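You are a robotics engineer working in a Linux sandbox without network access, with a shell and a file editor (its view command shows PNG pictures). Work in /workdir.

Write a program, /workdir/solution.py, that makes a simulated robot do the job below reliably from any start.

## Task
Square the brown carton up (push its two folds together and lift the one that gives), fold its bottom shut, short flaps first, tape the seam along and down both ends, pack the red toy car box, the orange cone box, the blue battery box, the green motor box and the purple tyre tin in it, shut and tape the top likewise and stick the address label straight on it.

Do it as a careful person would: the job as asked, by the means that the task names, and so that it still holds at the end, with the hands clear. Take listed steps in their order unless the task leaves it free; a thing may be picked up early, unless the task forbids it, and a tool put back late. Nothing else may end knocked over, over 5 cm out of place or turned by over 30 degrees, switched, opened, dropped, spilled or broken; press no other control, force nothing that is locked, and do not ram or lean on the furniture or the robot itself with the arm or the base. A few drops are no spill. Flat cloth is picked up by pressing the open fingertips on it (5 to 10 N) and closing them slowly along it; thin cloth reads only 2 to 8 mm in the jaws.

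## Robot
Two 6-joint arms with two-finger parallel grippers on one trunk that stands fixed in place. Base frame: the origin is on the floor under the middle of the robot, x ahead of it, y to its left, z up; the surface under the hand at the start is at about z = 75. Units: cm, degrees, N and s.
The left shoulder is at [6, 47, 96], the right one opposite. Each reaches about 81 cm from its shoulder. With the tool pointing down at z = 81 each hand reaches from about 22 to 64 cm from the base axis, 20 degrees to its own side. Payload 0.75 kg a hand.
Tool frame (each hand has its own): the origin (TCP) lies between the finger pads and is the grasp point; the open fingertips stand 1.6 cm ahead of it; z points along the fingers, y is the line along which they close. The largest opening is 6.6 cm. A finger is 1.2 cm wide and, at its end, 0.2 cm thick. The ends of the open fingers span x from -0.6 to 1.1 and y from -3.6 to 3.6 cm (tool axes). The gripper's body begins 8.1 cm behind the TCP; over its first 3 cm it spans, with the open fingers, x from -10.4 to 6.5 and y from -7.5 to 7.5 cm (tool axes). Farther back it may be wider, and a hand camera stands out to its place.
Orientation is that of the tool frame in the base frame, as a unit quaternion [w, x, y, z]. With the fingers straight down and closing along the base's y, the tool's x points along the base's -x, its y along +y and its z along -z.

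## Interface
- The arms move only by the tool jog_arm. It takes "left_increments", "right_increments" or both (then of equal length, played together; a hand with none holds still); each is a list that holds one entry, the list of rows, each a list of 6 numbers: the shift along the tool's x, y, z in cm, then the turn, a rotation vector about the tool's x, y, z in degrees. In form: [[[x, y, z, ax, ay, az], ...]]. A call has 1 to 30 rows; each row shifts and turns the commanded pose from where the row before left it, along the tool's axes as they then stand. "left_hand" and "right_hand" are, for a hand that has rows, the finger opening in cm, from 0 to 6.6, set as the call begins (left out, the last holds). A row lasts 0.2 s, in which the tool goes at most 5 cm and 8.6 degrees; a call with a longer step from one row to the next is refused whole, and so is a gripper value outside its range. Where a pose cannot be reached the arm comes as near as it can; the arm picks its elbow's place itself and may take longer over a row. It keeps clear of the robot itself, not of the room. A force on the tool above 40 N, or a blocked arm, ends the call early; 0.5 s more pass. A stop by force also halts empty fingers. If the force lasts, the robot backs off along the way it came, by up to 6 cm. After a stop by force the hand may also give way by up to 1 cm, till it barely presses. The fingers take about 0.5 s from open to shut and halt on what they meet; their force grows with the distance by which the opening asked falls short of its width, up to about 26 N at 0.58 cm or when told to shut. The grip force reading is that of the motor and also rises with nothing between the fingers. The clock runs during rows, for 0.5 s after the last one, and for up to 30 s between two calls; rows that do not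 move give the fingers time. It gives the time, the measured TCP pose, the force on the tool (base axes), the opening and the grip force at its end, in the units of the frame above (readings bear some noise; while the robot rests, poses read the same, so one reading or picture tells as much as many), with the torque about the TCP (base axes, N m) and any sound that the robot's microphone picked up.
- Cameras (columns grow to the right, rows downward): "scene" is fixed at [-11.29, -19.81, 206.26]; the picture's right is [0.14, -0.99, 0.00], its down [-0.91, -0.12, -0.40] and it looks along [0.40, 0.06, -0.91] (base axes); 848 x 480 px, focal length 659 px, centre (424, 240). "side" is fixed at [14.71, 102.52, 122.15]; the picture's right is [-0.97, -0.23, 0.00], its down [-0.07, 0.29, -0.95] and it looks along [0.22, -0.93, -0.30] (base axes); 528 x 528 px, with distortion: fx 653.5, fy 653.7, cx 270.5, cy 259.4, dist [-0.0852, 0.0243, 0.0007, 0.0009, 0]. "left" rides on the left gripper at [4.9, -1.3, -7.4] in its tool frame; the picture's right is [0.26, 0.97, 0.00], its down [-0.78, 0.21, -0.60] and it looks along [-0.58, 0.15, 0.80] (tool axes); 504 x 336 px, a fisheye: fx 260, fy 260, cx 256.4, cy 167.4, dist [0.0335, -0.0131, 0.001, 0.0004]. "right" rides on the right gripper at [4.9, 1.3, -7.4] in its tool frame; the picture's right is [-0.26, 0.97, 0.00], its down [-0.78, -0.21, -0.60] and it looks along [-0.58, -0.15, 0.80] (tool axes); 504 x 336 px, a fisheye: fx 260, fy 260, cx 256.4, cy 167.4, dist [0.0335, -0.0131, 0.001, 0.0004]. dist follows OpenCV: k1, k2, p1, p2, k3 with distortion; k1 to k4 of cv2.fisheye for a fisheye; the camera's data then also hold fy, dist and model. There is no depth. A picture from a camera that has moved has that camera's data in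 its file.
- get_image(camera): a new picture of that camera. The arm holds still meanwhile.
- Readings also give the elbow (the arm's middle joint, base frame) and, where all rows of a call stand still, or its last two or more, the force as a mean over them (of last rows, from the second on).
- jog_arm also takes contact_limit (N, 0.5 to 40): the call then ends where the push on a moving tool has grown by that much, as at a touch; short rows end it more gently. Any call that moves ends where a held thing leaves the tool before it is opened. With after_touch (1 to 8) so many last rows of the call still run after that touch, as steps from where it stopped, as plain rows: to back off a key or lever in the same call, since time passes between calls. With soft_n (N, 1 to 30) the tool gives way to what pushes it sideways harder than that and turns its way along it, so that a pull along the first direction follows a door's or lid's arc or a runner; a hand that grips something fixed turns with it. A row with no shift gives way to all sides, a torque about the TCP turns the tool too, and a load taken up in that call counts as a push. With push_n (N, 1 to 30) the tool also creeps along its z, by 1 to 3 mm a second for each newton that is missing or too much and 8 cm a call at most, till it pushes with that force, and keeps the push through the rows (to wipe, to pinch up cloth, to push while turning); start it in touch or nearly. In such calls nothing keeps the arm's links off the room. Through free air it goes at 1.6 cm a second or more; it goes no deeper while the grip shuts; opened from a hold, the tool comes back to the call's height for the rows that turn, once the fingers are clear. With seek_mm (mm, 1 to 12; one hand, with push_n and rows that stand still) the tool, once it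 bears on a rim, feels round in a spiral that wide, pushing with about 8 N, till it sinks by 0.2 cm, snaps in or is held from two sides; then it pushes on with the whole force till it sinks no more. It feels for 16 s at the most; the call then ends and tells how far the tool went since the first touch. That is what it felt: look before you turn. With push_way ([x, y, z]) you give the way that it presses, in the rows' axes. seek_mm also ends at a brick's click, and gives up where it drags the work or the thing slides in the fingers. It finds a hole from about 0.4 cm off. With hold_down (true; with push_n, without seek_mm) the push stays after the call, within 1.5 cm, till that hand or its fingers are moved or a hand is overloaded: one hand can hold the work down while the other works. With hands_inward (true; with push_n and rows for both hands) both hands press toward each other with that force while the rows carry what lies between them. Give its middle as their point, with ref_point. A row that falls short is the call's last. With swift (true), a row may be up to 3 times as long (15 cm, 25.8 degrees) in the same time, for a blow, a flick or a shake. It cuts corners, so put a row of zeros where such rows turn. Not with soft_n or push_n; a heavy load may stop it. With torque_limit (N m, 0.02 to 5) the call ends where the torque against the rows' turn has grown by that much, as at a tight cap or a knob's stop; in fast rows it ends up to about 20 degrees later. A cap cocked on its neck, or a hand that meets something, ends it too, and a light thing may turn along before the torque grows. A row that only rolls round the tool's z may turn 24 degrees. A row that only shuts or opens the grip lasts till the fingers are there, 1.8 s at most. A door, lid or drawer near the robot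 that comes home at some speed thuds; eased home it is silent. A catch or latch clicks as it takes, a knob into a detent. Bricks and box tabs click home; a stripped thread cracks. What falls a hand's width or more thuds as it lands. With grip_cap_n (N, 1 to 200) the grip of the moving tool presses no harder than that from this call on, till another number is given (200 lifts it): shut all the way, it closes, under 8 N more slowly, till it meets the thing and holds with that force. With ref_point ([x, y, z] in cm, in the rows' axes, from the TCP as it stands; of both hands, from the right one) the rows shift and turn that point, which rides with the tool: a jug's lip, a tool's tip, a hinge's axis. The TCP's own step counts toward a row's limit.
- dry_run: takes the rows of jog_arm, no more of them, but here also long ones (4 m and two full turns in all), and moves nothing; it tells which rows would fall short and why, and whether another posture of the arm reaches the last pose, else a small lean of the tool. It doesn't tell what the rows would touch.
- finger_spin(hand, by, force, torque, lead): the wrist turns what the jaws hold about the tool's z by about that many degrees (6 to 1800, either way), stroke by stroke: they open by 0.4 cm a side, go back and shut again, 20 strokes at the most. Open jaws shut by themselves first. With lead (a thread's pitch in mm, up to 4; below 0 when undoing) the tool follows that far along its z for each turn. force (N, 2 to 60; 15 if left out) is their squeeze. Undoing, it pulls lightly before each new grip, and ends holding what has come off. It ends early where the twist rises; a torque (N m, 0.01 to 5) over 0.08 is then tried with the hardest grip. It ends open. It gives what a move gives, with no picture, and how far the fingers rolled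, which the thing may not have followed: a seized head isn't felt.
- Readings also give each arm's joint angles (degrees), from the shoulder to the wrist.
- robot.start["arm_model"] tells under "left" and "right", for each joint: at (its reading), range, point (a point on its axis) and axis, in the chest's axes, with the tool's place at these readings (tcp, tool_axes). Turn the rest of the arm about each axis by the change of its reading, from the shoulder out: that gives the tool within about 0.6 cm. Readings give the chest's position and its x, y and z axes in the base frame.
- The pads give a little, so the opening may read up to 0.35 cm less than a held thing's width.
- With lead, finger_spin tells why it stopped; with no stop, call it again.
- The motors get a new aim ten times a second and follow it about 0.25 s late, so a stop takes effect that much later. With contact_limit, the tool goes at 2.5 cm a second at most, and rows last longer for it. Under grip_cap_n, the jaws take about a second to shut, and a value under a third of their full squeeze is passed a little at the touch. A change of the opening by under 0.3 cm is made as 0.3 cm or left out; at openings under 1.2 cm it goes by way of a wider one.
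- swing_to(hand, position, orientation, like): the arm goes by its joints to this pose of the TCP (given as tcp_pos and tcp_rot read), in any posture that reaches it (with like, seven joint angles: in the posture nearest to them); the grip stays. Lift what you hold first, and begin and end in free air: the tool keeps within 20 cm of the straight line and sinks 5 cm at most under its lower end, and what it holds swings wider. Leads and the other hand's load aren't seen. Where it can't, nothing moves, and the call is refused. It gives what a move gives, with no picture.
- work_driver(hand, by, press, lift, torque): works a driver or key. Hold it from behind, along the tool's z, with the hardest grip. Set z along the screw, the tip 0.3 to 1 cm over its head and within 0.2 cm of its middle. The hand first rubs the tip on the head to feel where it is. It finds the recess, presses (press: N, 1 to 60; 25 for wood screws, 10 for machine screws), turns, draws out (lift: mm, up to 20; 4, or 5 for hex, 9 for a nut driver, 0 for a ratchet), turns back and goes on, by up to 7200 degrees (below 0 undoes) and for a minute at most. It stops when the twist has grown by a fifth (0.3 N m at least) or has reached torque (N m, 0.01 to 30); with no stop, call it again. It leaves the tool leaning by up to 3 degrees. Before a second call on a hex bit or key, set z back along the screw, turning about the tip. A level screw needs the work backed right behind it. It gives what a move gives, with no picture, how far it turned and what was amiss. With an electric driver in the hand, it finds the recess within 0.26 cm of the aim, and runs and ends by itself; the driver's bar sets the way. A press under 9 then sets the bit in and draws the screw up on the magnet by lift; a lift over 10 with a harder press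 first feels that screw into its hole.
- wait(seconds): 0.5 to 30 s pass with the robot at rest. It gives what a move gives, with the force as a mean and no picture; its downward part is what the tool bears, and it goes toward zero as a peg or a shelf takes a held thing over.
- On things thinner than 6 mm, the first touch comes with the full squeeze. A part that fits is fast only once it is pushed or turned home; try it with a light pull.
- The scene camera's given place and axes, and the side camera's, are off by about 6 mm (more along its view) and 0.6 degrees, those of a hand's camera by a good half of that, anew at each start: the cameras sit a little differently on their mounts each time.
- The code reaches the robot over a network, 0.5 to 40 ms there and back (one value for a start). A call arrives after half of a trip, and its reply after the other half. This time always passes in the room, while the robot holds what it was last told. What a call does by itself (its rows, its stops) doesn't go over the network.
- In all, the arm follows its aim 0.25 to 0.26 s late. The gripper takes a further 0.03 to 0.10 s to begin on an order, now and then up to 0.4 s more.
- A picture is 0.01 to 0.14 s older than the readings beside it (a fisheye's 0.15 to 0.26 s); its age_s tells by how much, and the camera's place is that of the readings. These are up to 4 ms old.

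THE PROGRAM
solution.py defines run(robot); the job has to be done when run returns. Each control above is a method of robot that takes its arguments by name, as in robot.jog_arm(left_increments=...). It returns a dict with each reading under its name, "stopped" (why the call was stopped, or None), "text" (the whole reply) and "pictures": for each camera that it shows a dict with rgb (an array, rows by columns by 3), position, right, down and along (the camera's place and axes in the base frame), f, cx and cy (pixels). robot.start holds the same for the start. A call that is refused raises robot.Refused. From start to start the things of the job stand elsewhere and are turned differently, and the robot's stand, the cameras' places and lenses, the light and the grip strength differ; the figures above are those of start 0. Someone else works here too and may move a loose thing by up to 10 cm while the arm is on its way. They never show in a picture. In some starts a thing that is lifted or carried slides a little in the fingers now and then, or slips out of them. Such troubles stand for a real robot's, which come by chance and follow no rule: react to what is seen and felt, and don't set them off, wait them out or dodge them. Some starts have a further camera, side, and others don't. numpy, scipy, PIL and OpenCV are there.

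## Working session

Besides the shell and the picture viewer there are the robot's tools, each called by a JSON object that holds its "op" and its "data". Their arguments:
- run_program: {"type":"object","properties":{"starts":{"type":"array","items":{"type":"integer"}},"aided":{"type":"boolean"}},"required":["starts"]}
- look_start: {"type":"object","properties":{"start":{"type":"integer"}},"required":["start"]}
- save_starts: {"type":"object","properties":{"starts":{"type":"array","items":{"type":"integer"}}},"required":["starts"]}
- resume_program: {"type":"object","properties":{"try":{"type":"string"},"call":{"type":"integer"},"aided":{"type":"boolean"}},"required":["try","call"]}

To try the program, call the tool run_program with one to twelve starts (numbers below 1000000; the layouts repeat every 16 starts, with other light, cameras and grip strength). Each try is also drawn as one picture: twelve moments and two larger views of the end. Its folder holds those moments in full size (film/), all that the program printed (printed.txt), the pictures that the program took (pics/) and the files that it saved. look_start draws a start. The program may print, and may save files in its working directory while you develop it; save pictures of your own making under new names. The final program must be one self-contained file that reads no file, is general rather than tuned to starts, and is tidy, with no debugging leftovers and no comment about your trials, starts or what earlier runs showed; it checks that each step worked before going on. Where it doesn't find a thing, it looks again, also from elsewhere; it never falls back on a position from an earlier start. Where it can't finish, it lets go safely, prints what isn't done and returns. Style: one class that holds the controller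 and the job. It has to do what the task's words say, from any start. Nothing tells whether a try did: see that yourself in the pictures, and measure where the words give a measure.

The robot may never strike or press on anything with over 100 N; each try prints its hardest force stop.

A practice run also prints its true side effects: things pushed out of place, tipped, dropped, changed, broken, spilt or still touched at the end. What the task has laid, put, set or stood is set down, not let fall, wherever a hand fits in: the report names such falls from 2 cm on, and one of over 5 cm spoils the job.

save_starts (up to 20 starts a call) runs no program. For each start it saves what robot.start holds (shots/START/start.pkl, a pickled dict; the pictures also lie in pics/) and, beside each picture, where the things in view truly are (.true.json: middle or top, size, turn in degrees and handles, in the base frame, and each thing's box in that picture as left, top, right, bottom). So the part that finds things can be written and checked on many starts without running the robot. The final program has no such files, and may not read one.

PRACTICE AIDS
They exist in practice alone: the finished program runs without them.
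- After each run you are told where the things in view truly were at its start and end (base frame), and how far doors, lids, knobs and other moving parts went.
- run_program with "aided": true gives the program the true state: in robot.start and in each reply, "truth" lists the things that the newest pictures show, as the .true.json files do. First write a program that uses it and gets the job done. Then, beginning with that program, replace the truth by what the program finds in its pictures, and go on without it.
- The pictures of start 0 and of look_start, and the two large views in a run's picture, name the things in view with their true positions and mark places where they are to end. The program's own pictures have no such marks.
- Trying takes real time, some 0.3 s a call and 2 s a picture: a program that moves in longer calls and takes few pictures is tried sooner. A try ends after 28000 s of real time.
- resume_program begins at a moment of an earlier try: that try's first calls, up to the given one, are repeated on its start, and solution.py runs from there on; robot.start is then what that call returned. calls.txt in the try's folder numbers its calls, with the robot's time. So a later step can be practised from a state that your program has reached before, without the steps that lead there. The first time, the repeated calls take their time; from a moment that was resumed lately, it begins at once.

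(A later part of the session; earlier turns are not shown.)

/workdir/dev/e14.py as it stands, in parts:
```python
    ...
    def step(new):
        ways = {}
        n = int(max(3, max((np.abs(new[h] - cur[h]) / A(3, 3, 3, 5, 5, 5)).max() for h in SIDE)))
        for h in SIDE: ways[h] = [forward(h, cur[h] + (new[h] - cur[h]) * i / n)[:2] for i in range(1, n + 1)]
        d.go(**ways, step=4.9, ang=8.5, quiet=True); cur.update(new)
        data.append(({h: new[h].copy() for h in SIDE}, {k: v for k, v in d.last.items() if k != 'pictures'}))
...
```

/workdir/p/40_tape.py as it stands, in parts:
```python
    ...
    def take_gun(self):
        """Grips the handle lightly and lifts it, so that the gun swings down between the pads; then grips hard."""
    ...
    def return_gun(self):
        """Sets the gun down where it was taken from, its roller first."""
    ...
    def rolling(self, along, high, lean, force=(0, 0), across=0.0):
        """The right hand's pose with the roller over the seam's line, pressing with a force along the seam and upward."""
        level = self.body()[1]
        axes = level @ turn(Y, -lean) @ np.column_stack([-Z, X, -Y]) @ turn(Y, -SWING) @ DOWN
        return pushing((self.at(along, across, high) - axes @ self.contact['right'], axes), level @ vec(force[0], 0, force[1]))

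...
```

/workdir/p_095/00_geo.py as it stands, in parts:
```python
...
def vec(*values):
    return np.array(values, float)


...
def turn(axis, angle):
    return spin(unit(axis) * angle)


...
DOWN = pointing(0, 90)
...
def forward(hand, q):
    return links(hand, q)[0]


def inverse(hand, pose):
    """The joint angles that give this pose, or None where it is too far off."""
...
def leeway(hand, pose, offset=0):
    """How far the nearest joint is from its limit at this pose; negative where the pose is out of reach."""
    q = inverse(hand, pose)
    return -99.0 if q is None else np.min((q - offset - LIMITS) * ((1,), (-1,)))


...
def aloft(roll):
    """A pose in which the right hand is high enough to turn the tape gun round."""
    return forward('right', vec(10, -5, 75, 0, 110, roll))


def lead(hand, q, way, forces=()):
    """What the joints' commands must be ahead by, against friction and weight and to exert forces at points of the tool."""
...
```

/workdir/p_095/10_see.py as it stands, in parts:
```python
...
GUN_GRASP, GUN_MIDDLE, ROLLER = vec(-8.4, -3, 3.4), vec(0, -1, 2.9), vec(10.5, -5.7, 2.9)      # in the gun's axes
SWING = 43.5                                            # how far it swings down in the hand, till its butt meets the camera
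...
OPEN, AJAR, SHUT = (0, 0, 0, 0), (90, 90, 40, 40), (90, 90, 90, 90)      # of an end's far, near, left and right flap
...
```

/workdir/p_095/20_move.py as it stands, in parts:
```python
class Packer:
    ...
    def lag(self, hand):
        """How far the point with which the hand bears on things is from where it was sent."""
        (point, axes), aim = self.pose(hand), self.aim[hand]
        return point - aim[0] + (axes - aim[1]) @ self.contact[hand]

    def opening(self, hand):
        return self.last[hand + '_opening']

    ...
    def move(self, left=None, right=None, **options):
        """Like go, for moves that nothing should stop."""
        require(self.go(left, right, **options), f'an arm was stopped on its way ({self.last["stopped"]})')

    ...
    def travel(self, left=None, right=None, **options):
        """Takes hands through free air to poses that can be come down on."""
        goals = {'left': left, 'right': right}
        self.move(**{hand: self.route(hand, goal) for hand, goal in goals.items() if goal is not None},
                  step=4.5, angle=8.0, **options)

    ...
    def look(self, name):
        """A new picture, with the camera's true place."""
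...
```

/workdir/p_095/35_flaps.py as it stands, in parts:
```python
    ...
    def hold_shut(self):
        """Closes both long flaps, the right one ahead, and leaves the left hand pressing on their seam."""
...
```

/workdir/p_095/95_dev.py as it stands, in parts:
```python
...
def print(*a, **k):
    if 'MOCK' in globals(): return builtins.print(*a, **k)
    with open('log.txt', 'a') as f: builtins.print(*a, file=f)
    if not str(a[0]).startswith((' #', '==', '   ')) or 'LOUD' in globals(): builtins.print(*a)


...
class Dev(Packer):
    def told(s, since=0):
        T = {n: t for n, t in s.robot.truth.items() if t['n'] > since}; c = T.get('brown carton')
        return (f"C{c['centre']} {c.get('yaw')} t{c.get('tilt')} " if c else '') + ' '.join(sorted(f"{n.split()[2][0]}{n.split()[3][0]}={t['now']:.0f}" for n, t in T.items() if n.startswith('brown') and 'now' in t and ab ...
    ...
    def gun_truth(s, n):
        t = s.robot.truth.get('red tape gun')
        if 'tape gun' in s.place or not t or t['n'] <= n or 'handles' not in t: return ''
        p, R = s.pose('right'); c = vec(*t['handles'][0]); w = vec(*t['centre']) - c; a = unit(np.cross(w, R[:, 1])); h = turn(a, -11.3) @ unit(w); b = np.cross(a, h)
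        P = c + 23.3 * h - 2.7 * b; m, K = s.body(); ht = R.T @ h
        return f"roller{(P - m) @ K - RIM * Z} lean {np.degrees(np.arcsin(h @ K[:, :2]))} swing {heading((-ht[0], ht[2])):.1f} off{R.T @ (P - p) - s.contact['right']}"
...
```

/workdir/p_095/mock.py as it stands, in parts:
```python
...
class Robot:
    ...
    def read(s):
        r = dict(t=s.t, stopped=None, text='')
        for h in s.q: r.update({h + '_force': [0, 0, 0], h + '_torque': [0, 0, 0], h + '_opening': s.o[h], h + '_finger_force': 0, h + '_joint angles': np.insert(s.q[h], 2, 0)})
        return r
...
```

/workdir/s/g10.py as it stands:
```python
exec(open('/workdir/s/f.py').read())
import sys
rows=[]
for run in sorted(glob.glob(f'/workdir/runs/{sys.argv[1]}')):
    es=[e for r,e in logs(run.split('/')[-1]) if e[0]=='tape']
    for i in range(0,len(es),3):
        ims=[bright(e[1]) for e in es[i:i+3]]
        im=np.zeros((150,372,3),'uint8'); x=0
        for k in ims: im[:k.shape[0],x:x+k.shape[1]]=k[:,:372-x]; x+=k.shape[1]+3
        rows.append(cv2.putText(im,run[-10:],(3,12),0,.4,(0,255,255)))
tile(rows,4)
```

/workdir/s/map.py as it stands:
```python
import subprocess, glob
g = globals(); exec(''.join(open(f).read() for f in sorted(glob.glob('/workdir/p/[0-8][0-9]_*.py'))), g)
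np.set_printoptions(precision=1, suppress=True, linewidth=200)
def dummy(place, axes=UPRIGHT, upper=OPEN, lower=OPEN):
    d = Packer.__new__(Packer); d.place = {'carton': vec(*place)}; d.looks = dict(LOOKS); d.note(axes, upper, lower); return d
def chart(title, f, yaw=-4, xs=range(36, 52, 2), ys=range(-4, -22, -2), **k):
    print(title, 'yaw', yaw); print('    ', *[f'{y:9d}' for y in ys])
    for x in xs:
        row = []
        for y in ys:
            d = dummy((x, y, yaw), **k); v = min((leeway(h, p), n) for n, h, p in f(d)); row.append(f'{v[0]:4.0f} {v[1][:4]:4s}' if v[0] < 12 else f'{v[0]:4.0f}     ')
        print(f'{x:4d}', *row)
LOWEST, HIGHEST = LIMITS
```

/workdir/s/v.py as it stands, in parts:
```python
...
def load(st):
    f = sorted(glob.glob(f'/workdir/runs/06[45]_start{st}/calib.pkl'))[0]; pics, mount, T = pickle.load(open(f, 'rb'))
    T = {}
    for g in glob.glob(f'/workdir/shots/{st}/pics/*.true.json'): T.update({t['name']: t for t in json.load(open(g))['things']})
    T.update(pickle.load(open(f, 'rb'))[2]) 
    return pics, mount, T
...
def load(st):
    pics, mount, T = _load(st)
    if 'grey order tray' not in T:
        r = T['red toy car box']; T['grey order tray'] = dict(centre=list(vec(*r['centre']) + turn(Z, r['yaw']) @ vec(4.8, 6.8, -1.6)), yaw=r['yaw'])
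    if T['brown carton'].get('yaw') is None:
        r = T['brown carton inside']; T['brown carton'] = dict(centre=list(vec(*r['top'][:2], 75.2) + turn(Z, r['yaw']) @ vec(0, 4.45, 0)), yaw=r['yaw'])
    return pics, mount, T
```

```bash
cd /workdir; for r in 095_start0 095_start8; do grep -E "sighted|felt|pressed|rolled| tape |While|found carton" runs/$r/log.txt | sed -E 's/ (bb|fb|lb|rb)=90//g; s/  +/ /g; s/\[ /[/g; s/ (ft|bt|lw|rw|lt|rt)=[-0-9]+//g; s/ t90//; s/ l\[[^]]*\]//' | sed -n '4,26p' | cut -c1-175; echo; done
```

```text
 #57 found carton [42.3 -25.1 -1. ] 1.7 C[42.9, -17.5, 75.2] -91.0 t0
 #90 found carton [42.7 -17.1 -0.5] 0.5 C[43.1, -16.1, 75.3] -90.0 t1 lb=47
 #107 found carton [41.4 -16.2 -6.2] 0.0 C[43.0, -8.4, 87.6] 175.0 fb=-3
 #116 found carton [41.1 -15.5 -9.4] 0.7 C[43.2, -7.7, 87.6] 171.0 bb=-2 fb=-1 lb=89 rb=96
 #137 found carton [40.4 -15.6 -11.4] 0.7 C[42.7, -7.9, 87.6] 169.0 bb=-2 fb=42 rb=83
 #149 found carton [40.2 -15.4 -11.2] 0.3 C[42.5, -7.8, 87.6] 169.0 bb=41 fb=34 rb=87
 #161 found tape gun [47.3 -50.4 -7.9] 0.0 
 #170 found carton [40.3 -15.3 -11.3] 0.2 C[42.5, -7.6, 87.6] 169.0 fb=88
 #174 sighted [-1.1 -0.2] 0.8901216 r[0.2 0.1 0.2] C[42.5, -7.6, 87.6] 169.0 fb=88 roller[9.1 0.8 4.5] lean [13.7 1.9] swing 45.0 off[-0.4 0.1 1.3]
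 #178 felt -1.44 r[-0.1 0.2 0.5] C[42.5, -7.6, 87.6] 169.0 fb=88 roller[8.8 1.3 2.3] lean [14.3 1.9] swing 45.0 off[0.9 0.5 0.6]
 #181 sighted [-0.3 0.3] 0.903264 r[-0.4 0.1 -0.1] C[42.5, -7.6, 87.6] 169.0 fb=88 roller[8.5 0.8 3.4] lean [13.3 1. ] swing 44.4 off[0.7 0.5 0.4]
 #188 pressed r[-0.8 0.4 -0. ] C[42.5, -7.7, 87.6] 169.0 fb=88 roller[13.2 0.6 -5. ] lean [12.1 0.4] swing 43.8 off[0.2 3.8 0.4]
 #191 rolled [1. 2.2 3. 3. 3. ] [15.0, 2.9, -0.7] r[-0.9 0.2 -0.3] C[42.3, -7.7, 87.6] 169.0 fb=88 roller[13.2 0.1 0.1] lean [21.3 -0.6] swing 43.1 off[0. 4.7 0.2]
 #198 pressed r[-0.2 -0.2 0. ] C[42.3, -7.7, 87.6] 169.0 fb=88 roller[11. -0.5 2.3] lean [14.3 -1.2] swing 42.4 off[-0.3 0.7 -0.1]
 #202 rolled [-0.4 -0.3 -0.4 -0.1 -0.1 -0.1] [7.3, 3.0, 8.7] r[0.3 -0.1 -0. ] C[42.3, -7.7, 87.6] 169.0 roller[4.4 -0.2 1.9] lean [5. -0.5] swing 42.6 off[-0.3 0.6 -0. ]
 #210 pressed r[-0.4 -0.2 0. ] C[42.3, -7.6, 87.6] 169.0 roller[3.9 -0.3 1.9] lean [4.5 -0.7] swing 43.0 off[-0.2 0.7 0.1]
 #217 rolled [0. -0.1 -0.1 -0. -0.1 -0.1 -0.1 -0.1 -0.1] [4.6, 2.8, 10.3] r[0.3 -0.3 0. ] C[42.3, -7.5, 87.6] 169.0 roller[-9.5 -0.2 1.9] lean [11.3 0. ] swing 43.6 off[-0.1 0
 #226 sighted [1.1 1.5] 0.62309337 r[0.2 -0.3 -0.1] C[42.3, -7.5, 87.6] 170.0 roller[-13.8 5.3 3.8] lean [55.1 15.7] swing 59.2 off[3.6 0.2 4.3]
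 #233 pressed r[0.1 -0.3 0.3] C[42.3, -7.5, 87.6] 170.0 roller[-12.5 4.3 -1.7] lean [48.7 17.7] swing 61.9 off[3.4 -1.9 3.1]
 #236 rolled [0.9 1.1 1.2 1.4 1.4] [-9.3, 1.2, -0.3] r[0. -0.1 0.2] C[42.4, -7.5, 87.6] 170.0 roller[-12.5 4.6 -6.4] lean [48.1 18.5] swing 62.1 off[3.5 -2. 3. ]
 #254 found carton [40.2 -15.2 -10.9] 0.1 C[42.4, -7.5, 87.6] 170.0
 #255 tape 0.7 0.73 r[0.2 -0. 0.3] 
 #259 tape 0.18 0.6 r[0. -0. -0.3] 

 #52 found carton [42.5 -9.8 -0.3] 0.8 C[42.0, -2.3, 75.2] -91.0 t0 
 #86 found carton [43.7 -1.8 -4.5] 1.1 C[43.0, -1.1, 75.4] -94.0 t1 lb=40
 #103 found carton [39. -12. -7.2] 0.1 C[40.1, -4.4, 87.6] 175.0 fb=-4
 #113 found carton [39.1 -10.9 -11.8] 1.2 C[40.5, -3.2, 87.6] 168.0 fb=-1 lb=88 rb=89
 #134 found carton [38.1 -11.2 -14.8] 1.1 C[40.0, -3.7, 87.6] 166.0 bb=-2 fb=39 rb=83
 #148 found carton [38. -11.1 -15.1] 0.2 C[39.7, -3.7, 87.6] 165.0 bb=40 fb=32 rb=87
 #160 found tape gun [41.9 -40.6 -11.3] 0.0 
 #169 found carton [38.1 -11.1 -15. ] 0.0 C[39.7, -3.6, 87.6] 165.0 fb=87
 #173 sighted [-1.3 -0.3] 0.6825397 r[-0.1 0.1 0.2] C[39.7, -3.6, 87.6] 165.0 fb=87 roller[7.4 -0.7 5.1] lean [13.3 -2.5] swing 40.9 off[-0.6 -1.1 -0.4]
 #179 felt -0.93 r[0.2 0.2 0.8] C[39.7, -3.6, 87.6] 165.0 fb=87 roller[7.6 0.2 2.4] lean [14.2 -1.4] swing 41.1 off[0.4 -0.9 -0.6]
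 #182 sighted [-0.5 0.6] 0.72303003 r[0.1 0.1 0.5] C[39.7, -3.6, 87.6] 165.0 fb=87 roller[7.4 -0.2 4.1] lean [13.8 -2.2] swing 40.6 off[0.4 -0.9 -0.8]
 #189 pressed r[-1.3 0.5 -0.1] C[37.7, -2.9, 87.6] 166.0 fb=87 roller[10.4 -0.4 -5.3] lean [10. -2.7] swing 40.8 off[-0.4 2.1 -0.4]
 #192 rolled [1.1 2.8 3. 3. 3. ] [7.1, -0.6, -8.3] r[-1.1 0.6 -0.1] C[37.7, -2.9, 87.6] 166.0 fb=87 roller[10.1 -0.5 -0.1] lean [16.7 -2.9] swing 40.4 off[-0.6 1.9 -0.6]
 #199 pressed r[0.2 -1.1 -0.8] C[37.7, -2.9, 87.6] 166.0 fb=87 roller[10.2 -1.6 -0.3] lean [14.2 -4.2] swing 40.8 off[-0.3 -0.7 -0.6]
 #203 rolled [0.7 1.4 2.2 3. 3. 3. ] [13.4, 3.3, -2.6] r[1.8 -2.1 -1.4] C[35.7, -2.3, 87.6] 166.0 fb=87 roller[7.8 -2. -2.5] lean [15. -4.3] swing 41.4 off[-0.6 2. -0.1]
 #211 pressed r[0.3 -0.4 -0. ] C[40.8, 4.6, 87.6] 137.0 fb=87 roller[3.5 -2. 0.4] lean [5.5 -5.8] swing 38.0 off[-1.4 -0.4 -1.1]
 #218 rolled [0.6 1.2 1.3 1.1 1.3 1.5 1.8 2.4 3. ] [3.4, 6.0, -1.0] r[-1. -0.1 -0.6] C[40.4, 4.3, 87.6] 136.0 fb=88 roller[-12.8 -2.9 -1.7] lean [7.6 -8.9] swing 35.8 off[-2.1
 #227 sighted [0.5 2.1] 0.53659207 r[-0.1 0. 0.1] C[40.5, 4.4, 87.6] 136.0 fb=88 roller[-15.4 6.3 3.5] lean [54. 18.7] swing 62.0 off[4.7 -0.8 4.3]
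 #234 pressed r[1.2 -0.9 0.5] C[41.6, 5.5, 87.5] 136.0 fb=85 roller[-7.9 3.2 1.8] lean [62.9 16.5] swing 61.2 off[2.8 2. 2.6]
 #237 rolled [1.1 2.4 3. 3. 3. ] [-2.6, 2.6, 13.7] r[1.6 -0.6 1.7] C[41.6, 5.5, 87.5] 136.0 fb=85 roller[-5.4 3.7 1.9] lean [71.1 16.9] swing 60.9 off[2.6 6.1 2.5]
 #255 found carton [36.3 9.4 -13.2] 20.6 C[38.3, 3.4, 87.8] 93.0 t58 bb=-4 fb=48 lb=89 rb=84
 #256 tape -0.04 0.01 r[0.2 -0.1 -0.1] 
While taping its bottom: some of the tape is missing
```

```bash
cd /workdir; for r in 4 5 6 7; do grep -E "far wall|far edge| tape " runs/089_start$r/log.txt | sed -E 's/ (bb|fb|lb|rb)=90//g; s/  +/ /g; s/\[ /[/g; s/ (ft|bt|lw|rw|lt|rt|fb|bb|lb|rb)=[-0-9]+//g; s/ t90//; s/ l\[[^]]*\]//; s/C\[[^]]*\] [-0-9.]+//; s/roller.*swing//' | awk '/ tape /{printf " T %s/%s", $3, $4; next} {printf "\n%s", $0}'; done | cut -c1-150; echo; python - <<'E'
exec(open('/workdir/s/map.py').read())
d=dummy((40.3,-15.3,-11)); d.contact={'right':DOWN.T@turn(Y,SWING)@(ROLLER-GUN_GRASP)}
for where in ((12.45,-5.2,5,(-6.5,0)),(-12.45,-1,60,(6.5,0)),(5,1.9,8,(0,-8))):
    p=d.rolling(*where); q=inverse('right',p); l=lead('right',q,0,[(d.contact['right'],p[2])])-lead('right',q,0); a=forward('right',q+l)
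    print(q,l,a[0]+a[1]@d.contact['right']-p[0]-p[1]@d.contact['right'], a[0]-p[0])
E
python s/g10.py '095_start0' >/dev/null
```

```text
 T tape/gun T tape/gun T tape/gun T tape/gun
 #206 far wall [-0.38, -0.8, -0.1] 2.18 r[-0.4 0.1 -0.1]   42.8 off[0.5 1.2 0.3]
 #208 far edge [-0.17, -0.7, -0.01] 2.22 r[-0.3 0.2 -0.1]   43.2 off[0.5 1.5 0.4] T 0.61/0.63 T 0.46/0.46 T -0.0/0.01 T tape/gun
 #788 far wall [-0.11, -0.82, -0.14] 2.18 r[-0.4 0.1 -0.1]   44.6 off[0.5 1.3 0.6]
 #790 far edge [-0.16, -0.45, 0.1] 2.18 r[-0.3 0.1 -0.2]   44.5 off[0.5 1.5 0.7] T 0.6/0.63 T 0.31/0.49 T -0.01/0.0 T tape/gun T tape/gun T tape/gun T
 #209 far wall [-0.29, -0.77, -0.23] 2.18 r[-0.3 0.1 -0. ]   43.8 off[0.8 1.3 0.7]
 #211 far edge [-0.12, -0.44, 0.05] 2.21 r[-0.4 0.2 -0.2]   44.5 off[0.8 1.7 1. ] T 0.77/0.8 T -0.02/0.01 T -0.01/0.0 T tape/gun
 #771 far wall [-0.15, -0.81, -0.12] 2.21 r[-0.4 0.2 -0. ]   45.1 off[0.8 1.5 0.9]
 #773 far edge [-0.13, -0.35, 0.09] 2.24 r[-0.4 0.2 -0.4]   45.6 off[0.8 1.9 1. ] T 0.74/0.79 T -0.01/0.01 T 0.96/1.0 T tape/gun T tape/gun T tape/gun
 #187 far wall [-0.29, -0.78, -0.17] 2.23 r[-0.4 0.1 0. ]   42.8 off[0.3 1.3 0. ]
 #189 far edge [-0.31, -0.48, -0.02] 2.26 r[-0.5 0.2 -0.1]   43.1 off[0.3 1.6 0.2] T 0.71/0.73 T 0.0/0.01 T -0.01/0.01 T tape/gun
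 #737 far wall [-0.2, -0.57, -0.1] 2.19 r[-0.4 0.3 -0.1]   43.0 off[0.2 1.3 0.2]
 #739 far edge [-0.06, -0.32, 0.12] 2.19 r[-0.5 0.3 -0.2]   43.7 off[0.4 1.5 0.4] T -0.01/-0.01 T -0.01/0.0 T -0.01/0.01 T tape/gun T tape/gun T tape/
 #188 far wall [-0.2, -0.79, -0.19] 2.18 r[-0.2 0. -0.1]   41.7 off[0.4 1. 0.2]
 #190 far edge [-0.16, -0.65, -0.04] 2.21 r[-0.4 -0.2 -0.1]   42.0 off[0.4 1.2 0.4] T tape/gun
 #274 far wall [-0.37, -0.81, -0.08] 2.18 r[-0.3 0.1 -0.1]   44.7 off[0.2 1.1 0.3]
 #276 far edge [-0.22, -0.55, 0.06] 2.21 r[-0.3 0.1 -0.1]   45.2 off[0.3 1.3 0.5] T 0.71/0.73 T 0.44/0.46 T 0.85/0.89 T tape/gun T FOUND/tape T its/to

[ 18.6  20.3  73.8  42.5  62.8 105.2] [0.7 0.1 0.4 0.8 1.2 2.9] [-2.1  1.  -0.2] [-0.9  0.7 -0.3]
[ 106.5  -10.3  133.7  -84.4   60.2 -129.5] [-0.7  0.   0.2 -0.3  0.9 -1.8] [ 1.  -0.8  0.6] [ 0.7 -0.3  0.1]
[ 25.4   4.4  82.6  36.7  61.9 114.4] [ 0.   1.2  0.6 -0.7  0.4 -0. ] [-0.4 -0.6 -1.6] [ 0.1 -0.1 -1.6]
```

View /workdir/v/a.png

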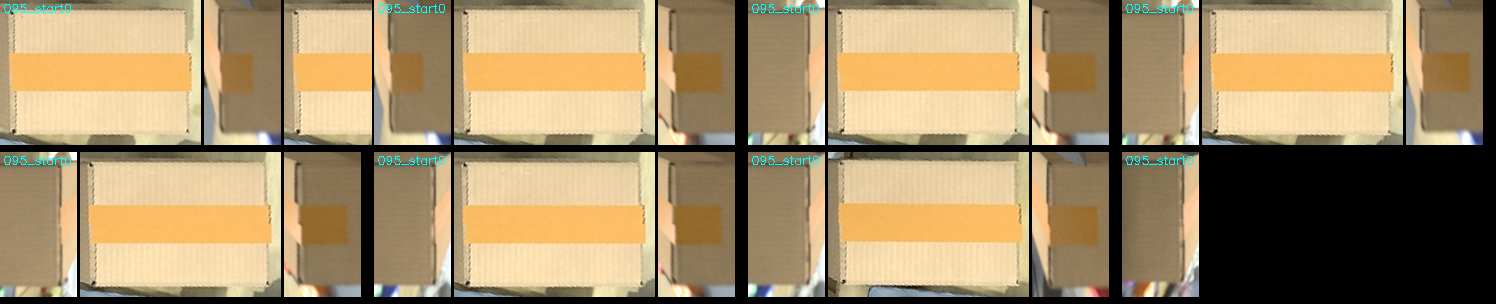

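```bash
cd /workdir; for r in 089_start2 089_start4 089_start5 089_start6 089_start7 095_start0; do echo -n "$r "; grep -E "far wall|near edge|near wall|sighted" runs/$r/log.txt | sed -E 's/^ #[0-9]+ ([a-z]+( wall| edge)?).*swing ([-0-9.]+).*/\1:\3/; s/sighted/s/' | head -22 | tr '\n' ' '; echo; done | cut -c1-260; python - <<'E'
exec(open('/workdir/s/map.py').read())
roller=DOWN.T@turn(Y,SWING)@(ROLLER-GUN_GRASP)
for lower in (OPEN,SHUT):
  print('lower',lower[0])
  for yaw in (-5,-15,-25):
    row=[]
    for x,y in ((34,-14),(37,-14),(40,-12),(40,-18),(43,-12),(43,-18)):
        d=dummy((x,y,yaw),lower=lower); d.contact={'right':roller}
        ok=[l for l in range(10,-50,-2) if min(leeway('right',d.rolling(13.5,h,l)) for h in (-5.2,0,2))>8]
        row.append(min(ok) if ok else None)
    print(yaw,row)
import pickle
P=pickle.load(open('/workdir/s/places.pkl','rb')); print([round(P[i]['table'][0]) for i in range(16)])
E
```

```text
089_start2 s:43.8 s:43.3 s:44.0 s:43.6 s:43.3 s:43.6 s:41.6 s:41.1 s:40.7 s:41.0 s:41.2 far wall:41.2 near edge:41.9 s:44.8 s:44.6 near wall:44.7 
089_start4 s:43.1 s:43.0 s:42.9 s:43.0 far wall:42.8 near edge:43.3 s:43.7 s:43.1 near wall:43.2 s:44.7 s:44.3 s:44.2 far wall:44.6 near edge:41.2 s:41.9 s:41.7 near wall:42.0 
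089_start5 s:44.7 s:44.8 s:44.2 s:44.7 far wall:43.8 near edge:44.3 s:45.6 s:45.4 s:45.2 near wall:46.3 s:45.5 s:46.0 s:45.1 s:45.5 far wall:45.1 near edge:46.6 s:46.5 near wall:45.8 
089_start6 s:43.2 s:43.0 s:43.4 s:42.6 far wall:42.8 near edge:43.1 s:45.1 s:44.6 near wall:44.8 s:43.0 s:43.1 s:42.9 far wall:43.0 near edge:39.2 s:42.9 s:42.6 near wall:42.9 
089_start7 s:41.9 s:42.2 s:41.7 far wall:41.7 near edge:41.8 s:42.8 s:42.6 near wall:43.2 s:45.5 s:45.6 s:45.0 s:45.1 far wall:44.7 near edge:45.4 s:45.9 s:45.7 near wall:45.9 
095_start0 s:45.0 s:44.4 s:59.2 s:45.0 s:45.0 s:57.6 s:44.8 s:44.3 s:64.2 s:44.4 s:44.2 s:63.1 
lower 0
-5 [-12, -6, 2, -2, 8, 4]
-15 [-24, -16, -6, -10, 0, -4]
-25 [-48, -32, -20, -22, -10, -14]
lower 90
-5 [-22, -14, -6, -10, 0, -4]
-15 [-34, -26, -16, -20, -8, -12]
-25 [-48, -42, -30, -32, -22, -24]
[22, 28, 19, 24, 24, 28, 23, 23, 20, 29, 29, 18, 34, 23, 24, 23]
```

```bash
cd /workdir; grep "==" runs/095_start0/log.txt; cat > x/cap.py <<'E'
LOUD = 1
def exp(s):
    global GUN_GRASP, SWING
    s.hold_shut()
    for z, x in ((3.4, -8.4), (2.3, -8.4), (2.3, -9.6)):
        GUN_GRASP = vec(x, -3, z); print('GRASP', x, z)
        s.take_gun()
        s.travel(right=s.rolling(4, 6, 15, across=-20)); s.move(right=[s.rolling(14.5, 5, 15), s.rolling(14.5, -3, 0), s.rolling(13.5, -3, 0)], step=2)
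        for over in (0, 1, 2, 3, 4, 5.5):
            s.move(right=s.rolling(12.45 - over, -3, 0), step=0.5, touching=['right']); n = s.robot.n; s.look('scene')
            print('  over', over, s.lag('right'), s.last['right_torque'][1], s.opening('right'), s.told(n)[:12], s.gun_truth(n).split('swing')[1])
        s.move(right=[s.rolling(14.5, -3, 0), s.rolling(14.5, 5, 15), s.rolling(-6, 6, 12, across=-15)], step=2)
        for pose in (aloft(90), aloft(-130), s.rolling(-14.5, 8, 60, across=-8)): s.travel(right=pose)
        n = s.robot.n; s.look('scene'); print('  near', s.gun_truth(n).split('swing')[1])
        s.travel(right=aloft(-130)); s.return_gun()
Dev.steps = lambda s: [('exp', lambda: exp(s))]
Dev.attempt = lambda s, what, step: step() or True
STEP = 0
E
V=0 p/x cap
```

```text
== 0 finding the things #45 t=92
== 1 squaring the carton up #90 t=174
== 2 standing it up #107 t=208
== 3 folding its bottom shut #149 t=293
```

```bash
cd /workdir && wc -l p/*.py && cat x/cap.py
```

```text
   230 p/00_geo.py
   240 p/10_see.py
   214 p/20_move.py
   108 p/25_cal.py
   162 p/30_square.py
    97 p/33_carry.py
   111 p/35_flaps.py
   227 p/40_tape.py
   113 p/45_pack.py
    81 p/50_label.py
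    59 p/90_run.py
    84 p/95_dev.py
    53 p/mock.py
    37 p/mockpatch.py
  1816 total
LOUD = 1
def exp(s):
    global GUN_GRASP, SWING
    s.hold_shut()
    for z, x in ((3.4, -8.4), (2.3, -8.4), (2.3, -9.6)):
        GUN_GRASP = vec(x, -3, z); print('GRASP', x, z)
        s.take_gun()
        s.travel(right=s.rolling(4, 6, 15, across=-20)); s.move(right=[s.rolling(14.5, 5, 15), s.rolling(14.5, -3, 0), s.rolling(13.5, -3, 0)], step=2)
        for over in (0, 1, 2, 3, 4, 5.5):
            s.move(right=s.rolling(12.45 - over, -3, 0), step=0.5, touching=['right']); n = s.robot.n; s.look('scene')
            print('  over', over, s.lag('right'), s.last['right_torque'][1], s.opening('right'), s.told(n)[:12], s.gun_truth(n).split('swing')[1])
        s.move(right=[s.rolling(14.5, -3, 0), s.rolling(14.5, 5, 15), s.rolling(-6, 6, 12, across=-15)], step=2)
        for pose in (aloft(90), aloft(-130), s.rolling(-14.5, 8, 60, across=-8)): s.travel(right=pose)
        n = s.robot.n; s.look('scene'); print('  near', s.gun_truth(n).split('swing')[1])
        s.travel(right=aloft(-130)); s.return_gun()
Dev.steps = lambda s: [('exp', lambda: exp(s))]
Dev.attempt = lambda s, what, step: step() or True
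STEP = 0
```

```bash
cd /workdir && cat p/40_tape.py
```

```text
    # ------------------------------------------------------------ the tape gun

    def on_gun(self, place, angle=0):
        """The right hand's pose on the handle of the gun at this place, with the gun tipped up on its roller."""
        pivot = vec(11.6, GUN_GRASP[1], 0)
        return within(place, pivot + turn(Y, angle) @ (GUN_GRASP - pivot)), turn(Z, place[2]) @ DOWN

    def note_gun(self, roller):
        """Takes the gun to be held, swung down between the pads, with its roller at this point of the tool."""
        axes = DOWN.T @ turn(Y, SWING)
        self.contact['right'] = roller
        self.load['right'] = roller + (np.vstack([block(s.min(0), s.max(0), 3) for s in BULK['tape gun']]) - ROLLER) @ axes.T
        self.weight['right'] = [(roller + axes @ (GUN_MIDDLE - ROLLER), 3.6 * Z)]

    def find_gun(self):
        self.travel(right=self.viewpoint('right', spot(self.place['tape gun'])[0] - 8 * X, pointing(45, 70), 30), right_hand=5)
        require(self.find('tape gun', [self.look('scene'), self.look('right')]), 'the tape gun does not lie where it should')
        return self.place['tape gun']

    def take_gun(self):
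        """Grips the handle lightly and lifts it, so that the gun swings down between the pads; then grips hard."""
        self.gun_astray, place = True, self.find_gun()
        if self.gun_home is None:
            self.gun_home = place
        self.travel(right=shifted(self.on_gun(place), 5 * Z))
        self.move(right=self.on_gun(place), step=1.5)
        self.grip('right', 0, rows=7, touching=['right'], grip_cap_n=9)
        require(1.7 < self.opening('right') < 2.9, 'the handle is not between the fingers')
        del self.place['tape gun']
        self.held['right'] = 'tape gun', self.return_gun
        self.move(right=[pushing(self.on_gun(place, angle), 2 * Z) for angle in range(5, 41, 5)], step=1)
        self.grip('right', 0, touching=['right'], grip_cap_n=200)
        self.note_gun(DOWN.T @ turn(Y, SWING) @ (ROLLER - GUN_GRASP))
        self.move(right=shifted(self.on_gun(place, SWING), 5 * Z), step=1)
        self.say('lifted', self.opening('right'))
        self.travel(right=aloft(0))

    def return_gun(self):
        """Sets the gun down where it was taken from, its roller first."""
        self.travel(right=aloft(0))
        self.move(right=shifted(self.on_gun(self.gun_home, SWING), 6 * Z))
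        self.move(right=self.on_gun(self.gun_home, SWING), step=1)
        self.weight['right'], self.load['right'], self.contact['right'] = [], np.zeros((0, 3)), TIP
        self.move(right=[self.on_gun(self.gun_home, angle) for angle in np.linspace(SWING, 0, 8)], step=1, touching=['right'])
        self.say('laid')
        self.grip('right', 5)
        del self.held['right']
        self.place['tape gun'] = self.gun_home
        self.move(right=shifted(self.on_gun(self.gun_home), 8 * Z), step=2)

    def sight_fallen_gun(self):
        """The gun's place, pitch and roll, whichever way it lies."""
        def likeliest(around, reach):
            starts = [np.r_[match(views, ('amber', [points - TABLE * Z for points in gun_solids((0, 0, 0, *lie))]), around, reach, 175)[0], lie]
                      for lie in ((0, 0), (30, 0), (0, 180), (30, 180), (-5, 90), (-20, -90), (20, -90))]
            return max((fit(views, 'amber', gun_solids, start, vec(0.7, 0.7, 4, 5, 8)) for start in starts), key=lambda result: result[1])

        self.park()
        views = [self.look('scene')]
        rough = likeliest(self.place['tape gun'], 25)[0]
        self.place['tape gun'] = rough[:3]
        for toward in ((-0.5, -0.5, 1), (0.5, 0.2, 1)):
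            self.travel(right=self.vantage('right', gun_solids(rough)[1].mean(0), unit(toward), 38), right_hand=6.6)
            views.append(self.look('right'))
        at, score, share = likeliest(rough, 10)
        self.say('fallen', rough, at, score, share, self.gun_lies(), cams=())
        self.keep('fallen', at, [{k: v for k, v in p.items() if k != 'tint'} for p in views], self.gains, dict(self.robot.truth))
        require(share > 0.5, 'the tape gun is not to be seen')
        return np.r_[at[:2], wrapped(at[2:])]

    def hang_and_lay(self, at):
        """Lifts the gun by its butt till it hangs, and lays it down on its plate."""
        def arc(foot, direction, angles, lean, roll):
            return [(foot + turn(Z, direction) @ turn(Y, angle) @ vec(-28.2, 0, 3.2), pointing(direction, 90 - lean * angle, roll))
                    for angle in angles]

        def ease(plan):
            return min(15, *(leeway('right', pose) for pose in plan[0] + plan[1]))

        middle, axes = gun_pose(at)
        foot = middle + axes @ vec(-16.6, -3, 2.9) - turn(Z, at[2]) @ turn(Y, at[3]) @ vec(-28.2, 0, 2.9)
        rise, fall, place = max(((arc(foot, at[2], np.linspace(at[3], 90, 10), lean, roll + 180 * (axes[2, 2] < 0)),
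                                  arc(within(place, (11.6, -3, 0)), place[2], range(90, -1, -10), 0.45, roll), place)
                                 for roll in (0, 180) for lean in (0, 0.45)
                                 for place in self.gun_home + np.outer((0, 30, -30), Z)), key=ease)
        self.travel(right=shifted(rise[0], 9 * Z), right_hand=5.5)
        self.move(right=rise[0], step=1.5)
        self.grip('right', 0, rows=7, touching=['right'], grip_cap_n=14)
        self.say('butt', self.opening('right'))
        require(1.7 < self.opening('right') < 3.6, 'the handle is not between the fingers')
        self.move(right=[pushing(pose, 3 * Z) for pose in rise + [shifted(rise[-1], 3 * Z)]], step=1.5)
        self.say('hanging', self.opening('right'))
        require(self.opening('right') > 1.7, 'the tape gun has slipped')
        turning = self.route('right', shifted(fall[0], 3 * Z))
        line = np.linspace(self.aim['right'][0], turning[-1][0], len(turning))
        self.move(right=[pushing((point, pose[1]), 3 * Z) for point, pose in zip(line, turning)], step=2)
        self.say('turned', self.opening('right'))
        self.move(right=fall, step=1.5, touching=['right'])
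        self.grip('right', 5)
        self.move(right=shifted(fall[-1], 8 * Z), step=2)
        self.place['tape gun'] = place

    def right_gun(self):
        """Sees to it that the gun, which may have fallen, lies on its plate with its handle toward the robot."""
        for _ in range(4):
            at = self.sight_fallen_gun()
            self.place['tape gun'] = at[:3]
            middle, axes = gun_pose(at)
            if abs(axes[2, 1]) > 0.7:       # on its edge: a stroke up the roll's side tips it over
                stroke = [tip_at(middle + side * axes[:, 2] + up * Z, DOWN) for side, up in ((9, 9), (7.5, -1.5), (0, 5.5), (0, 10))]
                self.travel(right=stroke[0], right_hand=0)
                self.move(right=stroke, step=1)
            elif axes[2, 2] < 0.97 or abs(at[2]) > 60:
                self.hang_and_lay(at)
            else:
                return
        raise RuntimeError('the tape gun does not lie flat')

    def tidy_gun(self):
        """Makes sure that the gun lies where it was taken from."""
        def at_home():
            place = self.find_gun()
            return apart(place, self.gun_home) < 3 and abs(place[2] - self.gun_home[2]) < 15

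        if not at_home():
            self.take_gun()
            self.return_gun()
            require(at_home(), 'the tape gun is not back in its place')
        self.gun_astray = False

    # ------------------------------------------------------------ taping

    def rolling(self, along, high, lean, force=(0, 0), across=0.0):
        """The right hand's pose with the roller over the seam's line, pressing with a force along the seam and upward."""
        level = self.body()[1]
        axes = level @ turn(Y, -lean) @ np.column_stack([-Z, X, -Y]) @ turn(Y, -SWING) @ DOWN
        return pushing((self.at(along, across, high) - axes @ self.contact['right'], axes), level @ vec(force[0], 0, force[1]))

    def line_up(self, *where):
        """Brings the roller over the seam's line, going by where the gun shows from above."""
        self.move(right=self.rolling(*where))
        (point, axes), roller, across = self.pose('right'), self.contact['right'], self.body()[1][:, 1]
        solids = [point + axes @ roller + (points - ROLLER) @ (axes @ DOWN.T @ turn(Y, SWING)).T for points in GUN]
        off, _, share = fit([self.look('scene')], 'amber', lambda by: [points + (*by, 0) for points in solids], vec(0, 0), vec(0.7, 0.7))
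        self.say('sighted', off, share)
        if share > 0.4:
            self.note_gun(roller + np.clip(off @ across[:2], -2.5, 2.5) * across @ axes)
            self.move(right=self.rolling(*where))

    def roll(self, start, end, force):
        """Rolls over a face from one place and lean to another, following the face so that the force stays up."""
        way, deeper, count = np.append(unit(force), 0), 0, int(apart(vec(*start), vec(*end)) / 2.5) + 2
        self.move(right=self.rolling(*start), step=1.5)
        trace = []
        for where in [start, start, *np.linspace(start, end, count)]:
            self.move(right=self.rolling(*(where + deeper * way), force), step=0.6)
            deeper = np.clip(deeper + self.lag('right') @ unit(self.aim['right'][2]), -2, 3)
            trace.append(deeper)
            if len(trace) == 3: self.say('pressed')
        self.say('rolled', np.array(trace), self.last['right_force'])
        self.move(right=self.rolling(*(end + min(deeper, 0) * way)), step=0.6, touching=['right'])

    def tape(self):
        """Rolls tape up the upper end's far wall, along its seam and down its near wall, while the left hand holds it."""
        wall, top, foot = 12.45, 1.9, -5.2
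        self.find('carton', [self.look('scene')], 3)
        self.travel(right=self.rolling(4, top + 3.5, 15, across=-20))
        self.move(right=self.rolling(8.5, top + 3.5, 15, across=-12))
        self.line_up(8.5, top + 3.5, 15)
        self.move(right=self.rolling(8.5, top + 1.5, 15))
        sunk = self.touch('right', self.rolling(8.5, top + 1.5, 15), most=4.5) - 1.5
        self.note_gun(self.contact['right'] + sunk * self.aim['right'][1][2])
        self.say('felt', sunk)
        self.line_up(8.5, top + 1.2, 15)
        self.move(right=[self.rolling(wall + 1.5, top + 1.2, 20), self.rolling(wall + 1.5, foot, 5)], step=1.5)
        self.roll((wall, foot, 5), (wall, -0.3, 12), (-6.5, 0))
        self.move(right=[self.rolling(wall + 1, 0, 15), self.rolling(wall + 0.5, top + 1, 20), self.rolling(10.5, top + 1, 15)], step=1)
        self.roll((10.5, top, 15), (3.5, top, 5), (0, -8))
        self.move(right=self.rolling(3.5, top, 5, (0, -8)))
        self.move(left=[self.holding(-3, -2.4, 0), self.holding(-3, -2.4, 2), self.holding(0, 5, 2, dip=35), self.holding(0, 5, 0, dip=35),
                        self.holding(0, 5, 0, 19, 35)], step=1)
        self.roll((3.5, top, 5), (-10.5, top, 12), (0, -8))
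        self.move(right=[self.rolling(-11, top + 4, 12), self.rolling(-6, top + 4, 12, across=-15)], step=2)
        for pose in (aloft(90), aloft(-130), self.rolling(-wall - 2, top + 6, 60, across=-8)):
            self.travel(right=pose)
        self.line_up(-wall - 2, top + 2, 60)
        self.move(right=self.rolling(-wall - 1.5, -0.5, 60), step=1)
        self.roll((-wall, -0.5, 60), (-wall, foot, 60), (6.5, 0))
        self.move(right=[self.rolling(-wall - 2, foot, 60), self.rolling(-wall - 2, top + 6, 60, across=-8)], step=1.5)
        self.travel(right=aloft(-130))
        self.move(left=[self.holding(0, 5, 0, dip=35), self.holding(0, 7, 5, dip=35)], step=1)

    def shows_tape(self, seen, middle, out, length):
        """Whether the picture shows tape on both sides of the seam's line, over a length of a face about this point."""
        axes = self.body()[1] @ np.column_stack([np.cross(Y, out), Y, out])
        plane = grid(self.at(*middle), axes, (length / 2, 6.5), 4)
        colours = cv2.blur(sample(seen, plane).astype('float32') * self.gains[seen['name']], (5, 3)) + 2
        redness = np.log(colours[..., 0] / colours[..., 2])
        lanes = np.minimum(redness[18:26].max(0), redness[27:35].max(0)) - np.median(np.r_[redness[:10], redness[-10:]])
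        self.say('tape', lanes.min(), np.median(lanes), cams=())
        self.keep('tape', sample(seen, grid(self.at(*middle), axes, (length / 2 + 3, 9), 8)), lanes)
        return lanes.min() > 0.2

    def taped(self):
        """Looks at the seam and at both end walls; tells whether the tape is all there."""
        if not self.shows_tape(self.look('scene'), (0, 0, 0.7), Z, 19):
            self.note(UPRIGHT, AJAR, self.lower)
            return False
        self.park('left')
        for end in (1, -1):
            middle = (11.5 * end, 0, -2.3)
            self.travel(right=self.vantage('right', self.at(*middle), self.body()[1] @ unit((end, -0.5, 0.4)), 26))
            if not self.shows_tape(self.look('right'), middle, end * X, 3.5):
                return False
        return True

    def seal(self):
        """Tapes the upper end shut."""
        if self.upper != SHUT or not self.taped():
            self.hold_shut()
            self.take_gun()
            self.tape()
            self.return_gun()
            self.find_carton()
            require(self.taped(), 'some of the tape is missing')
        self.tidy_gun()
```

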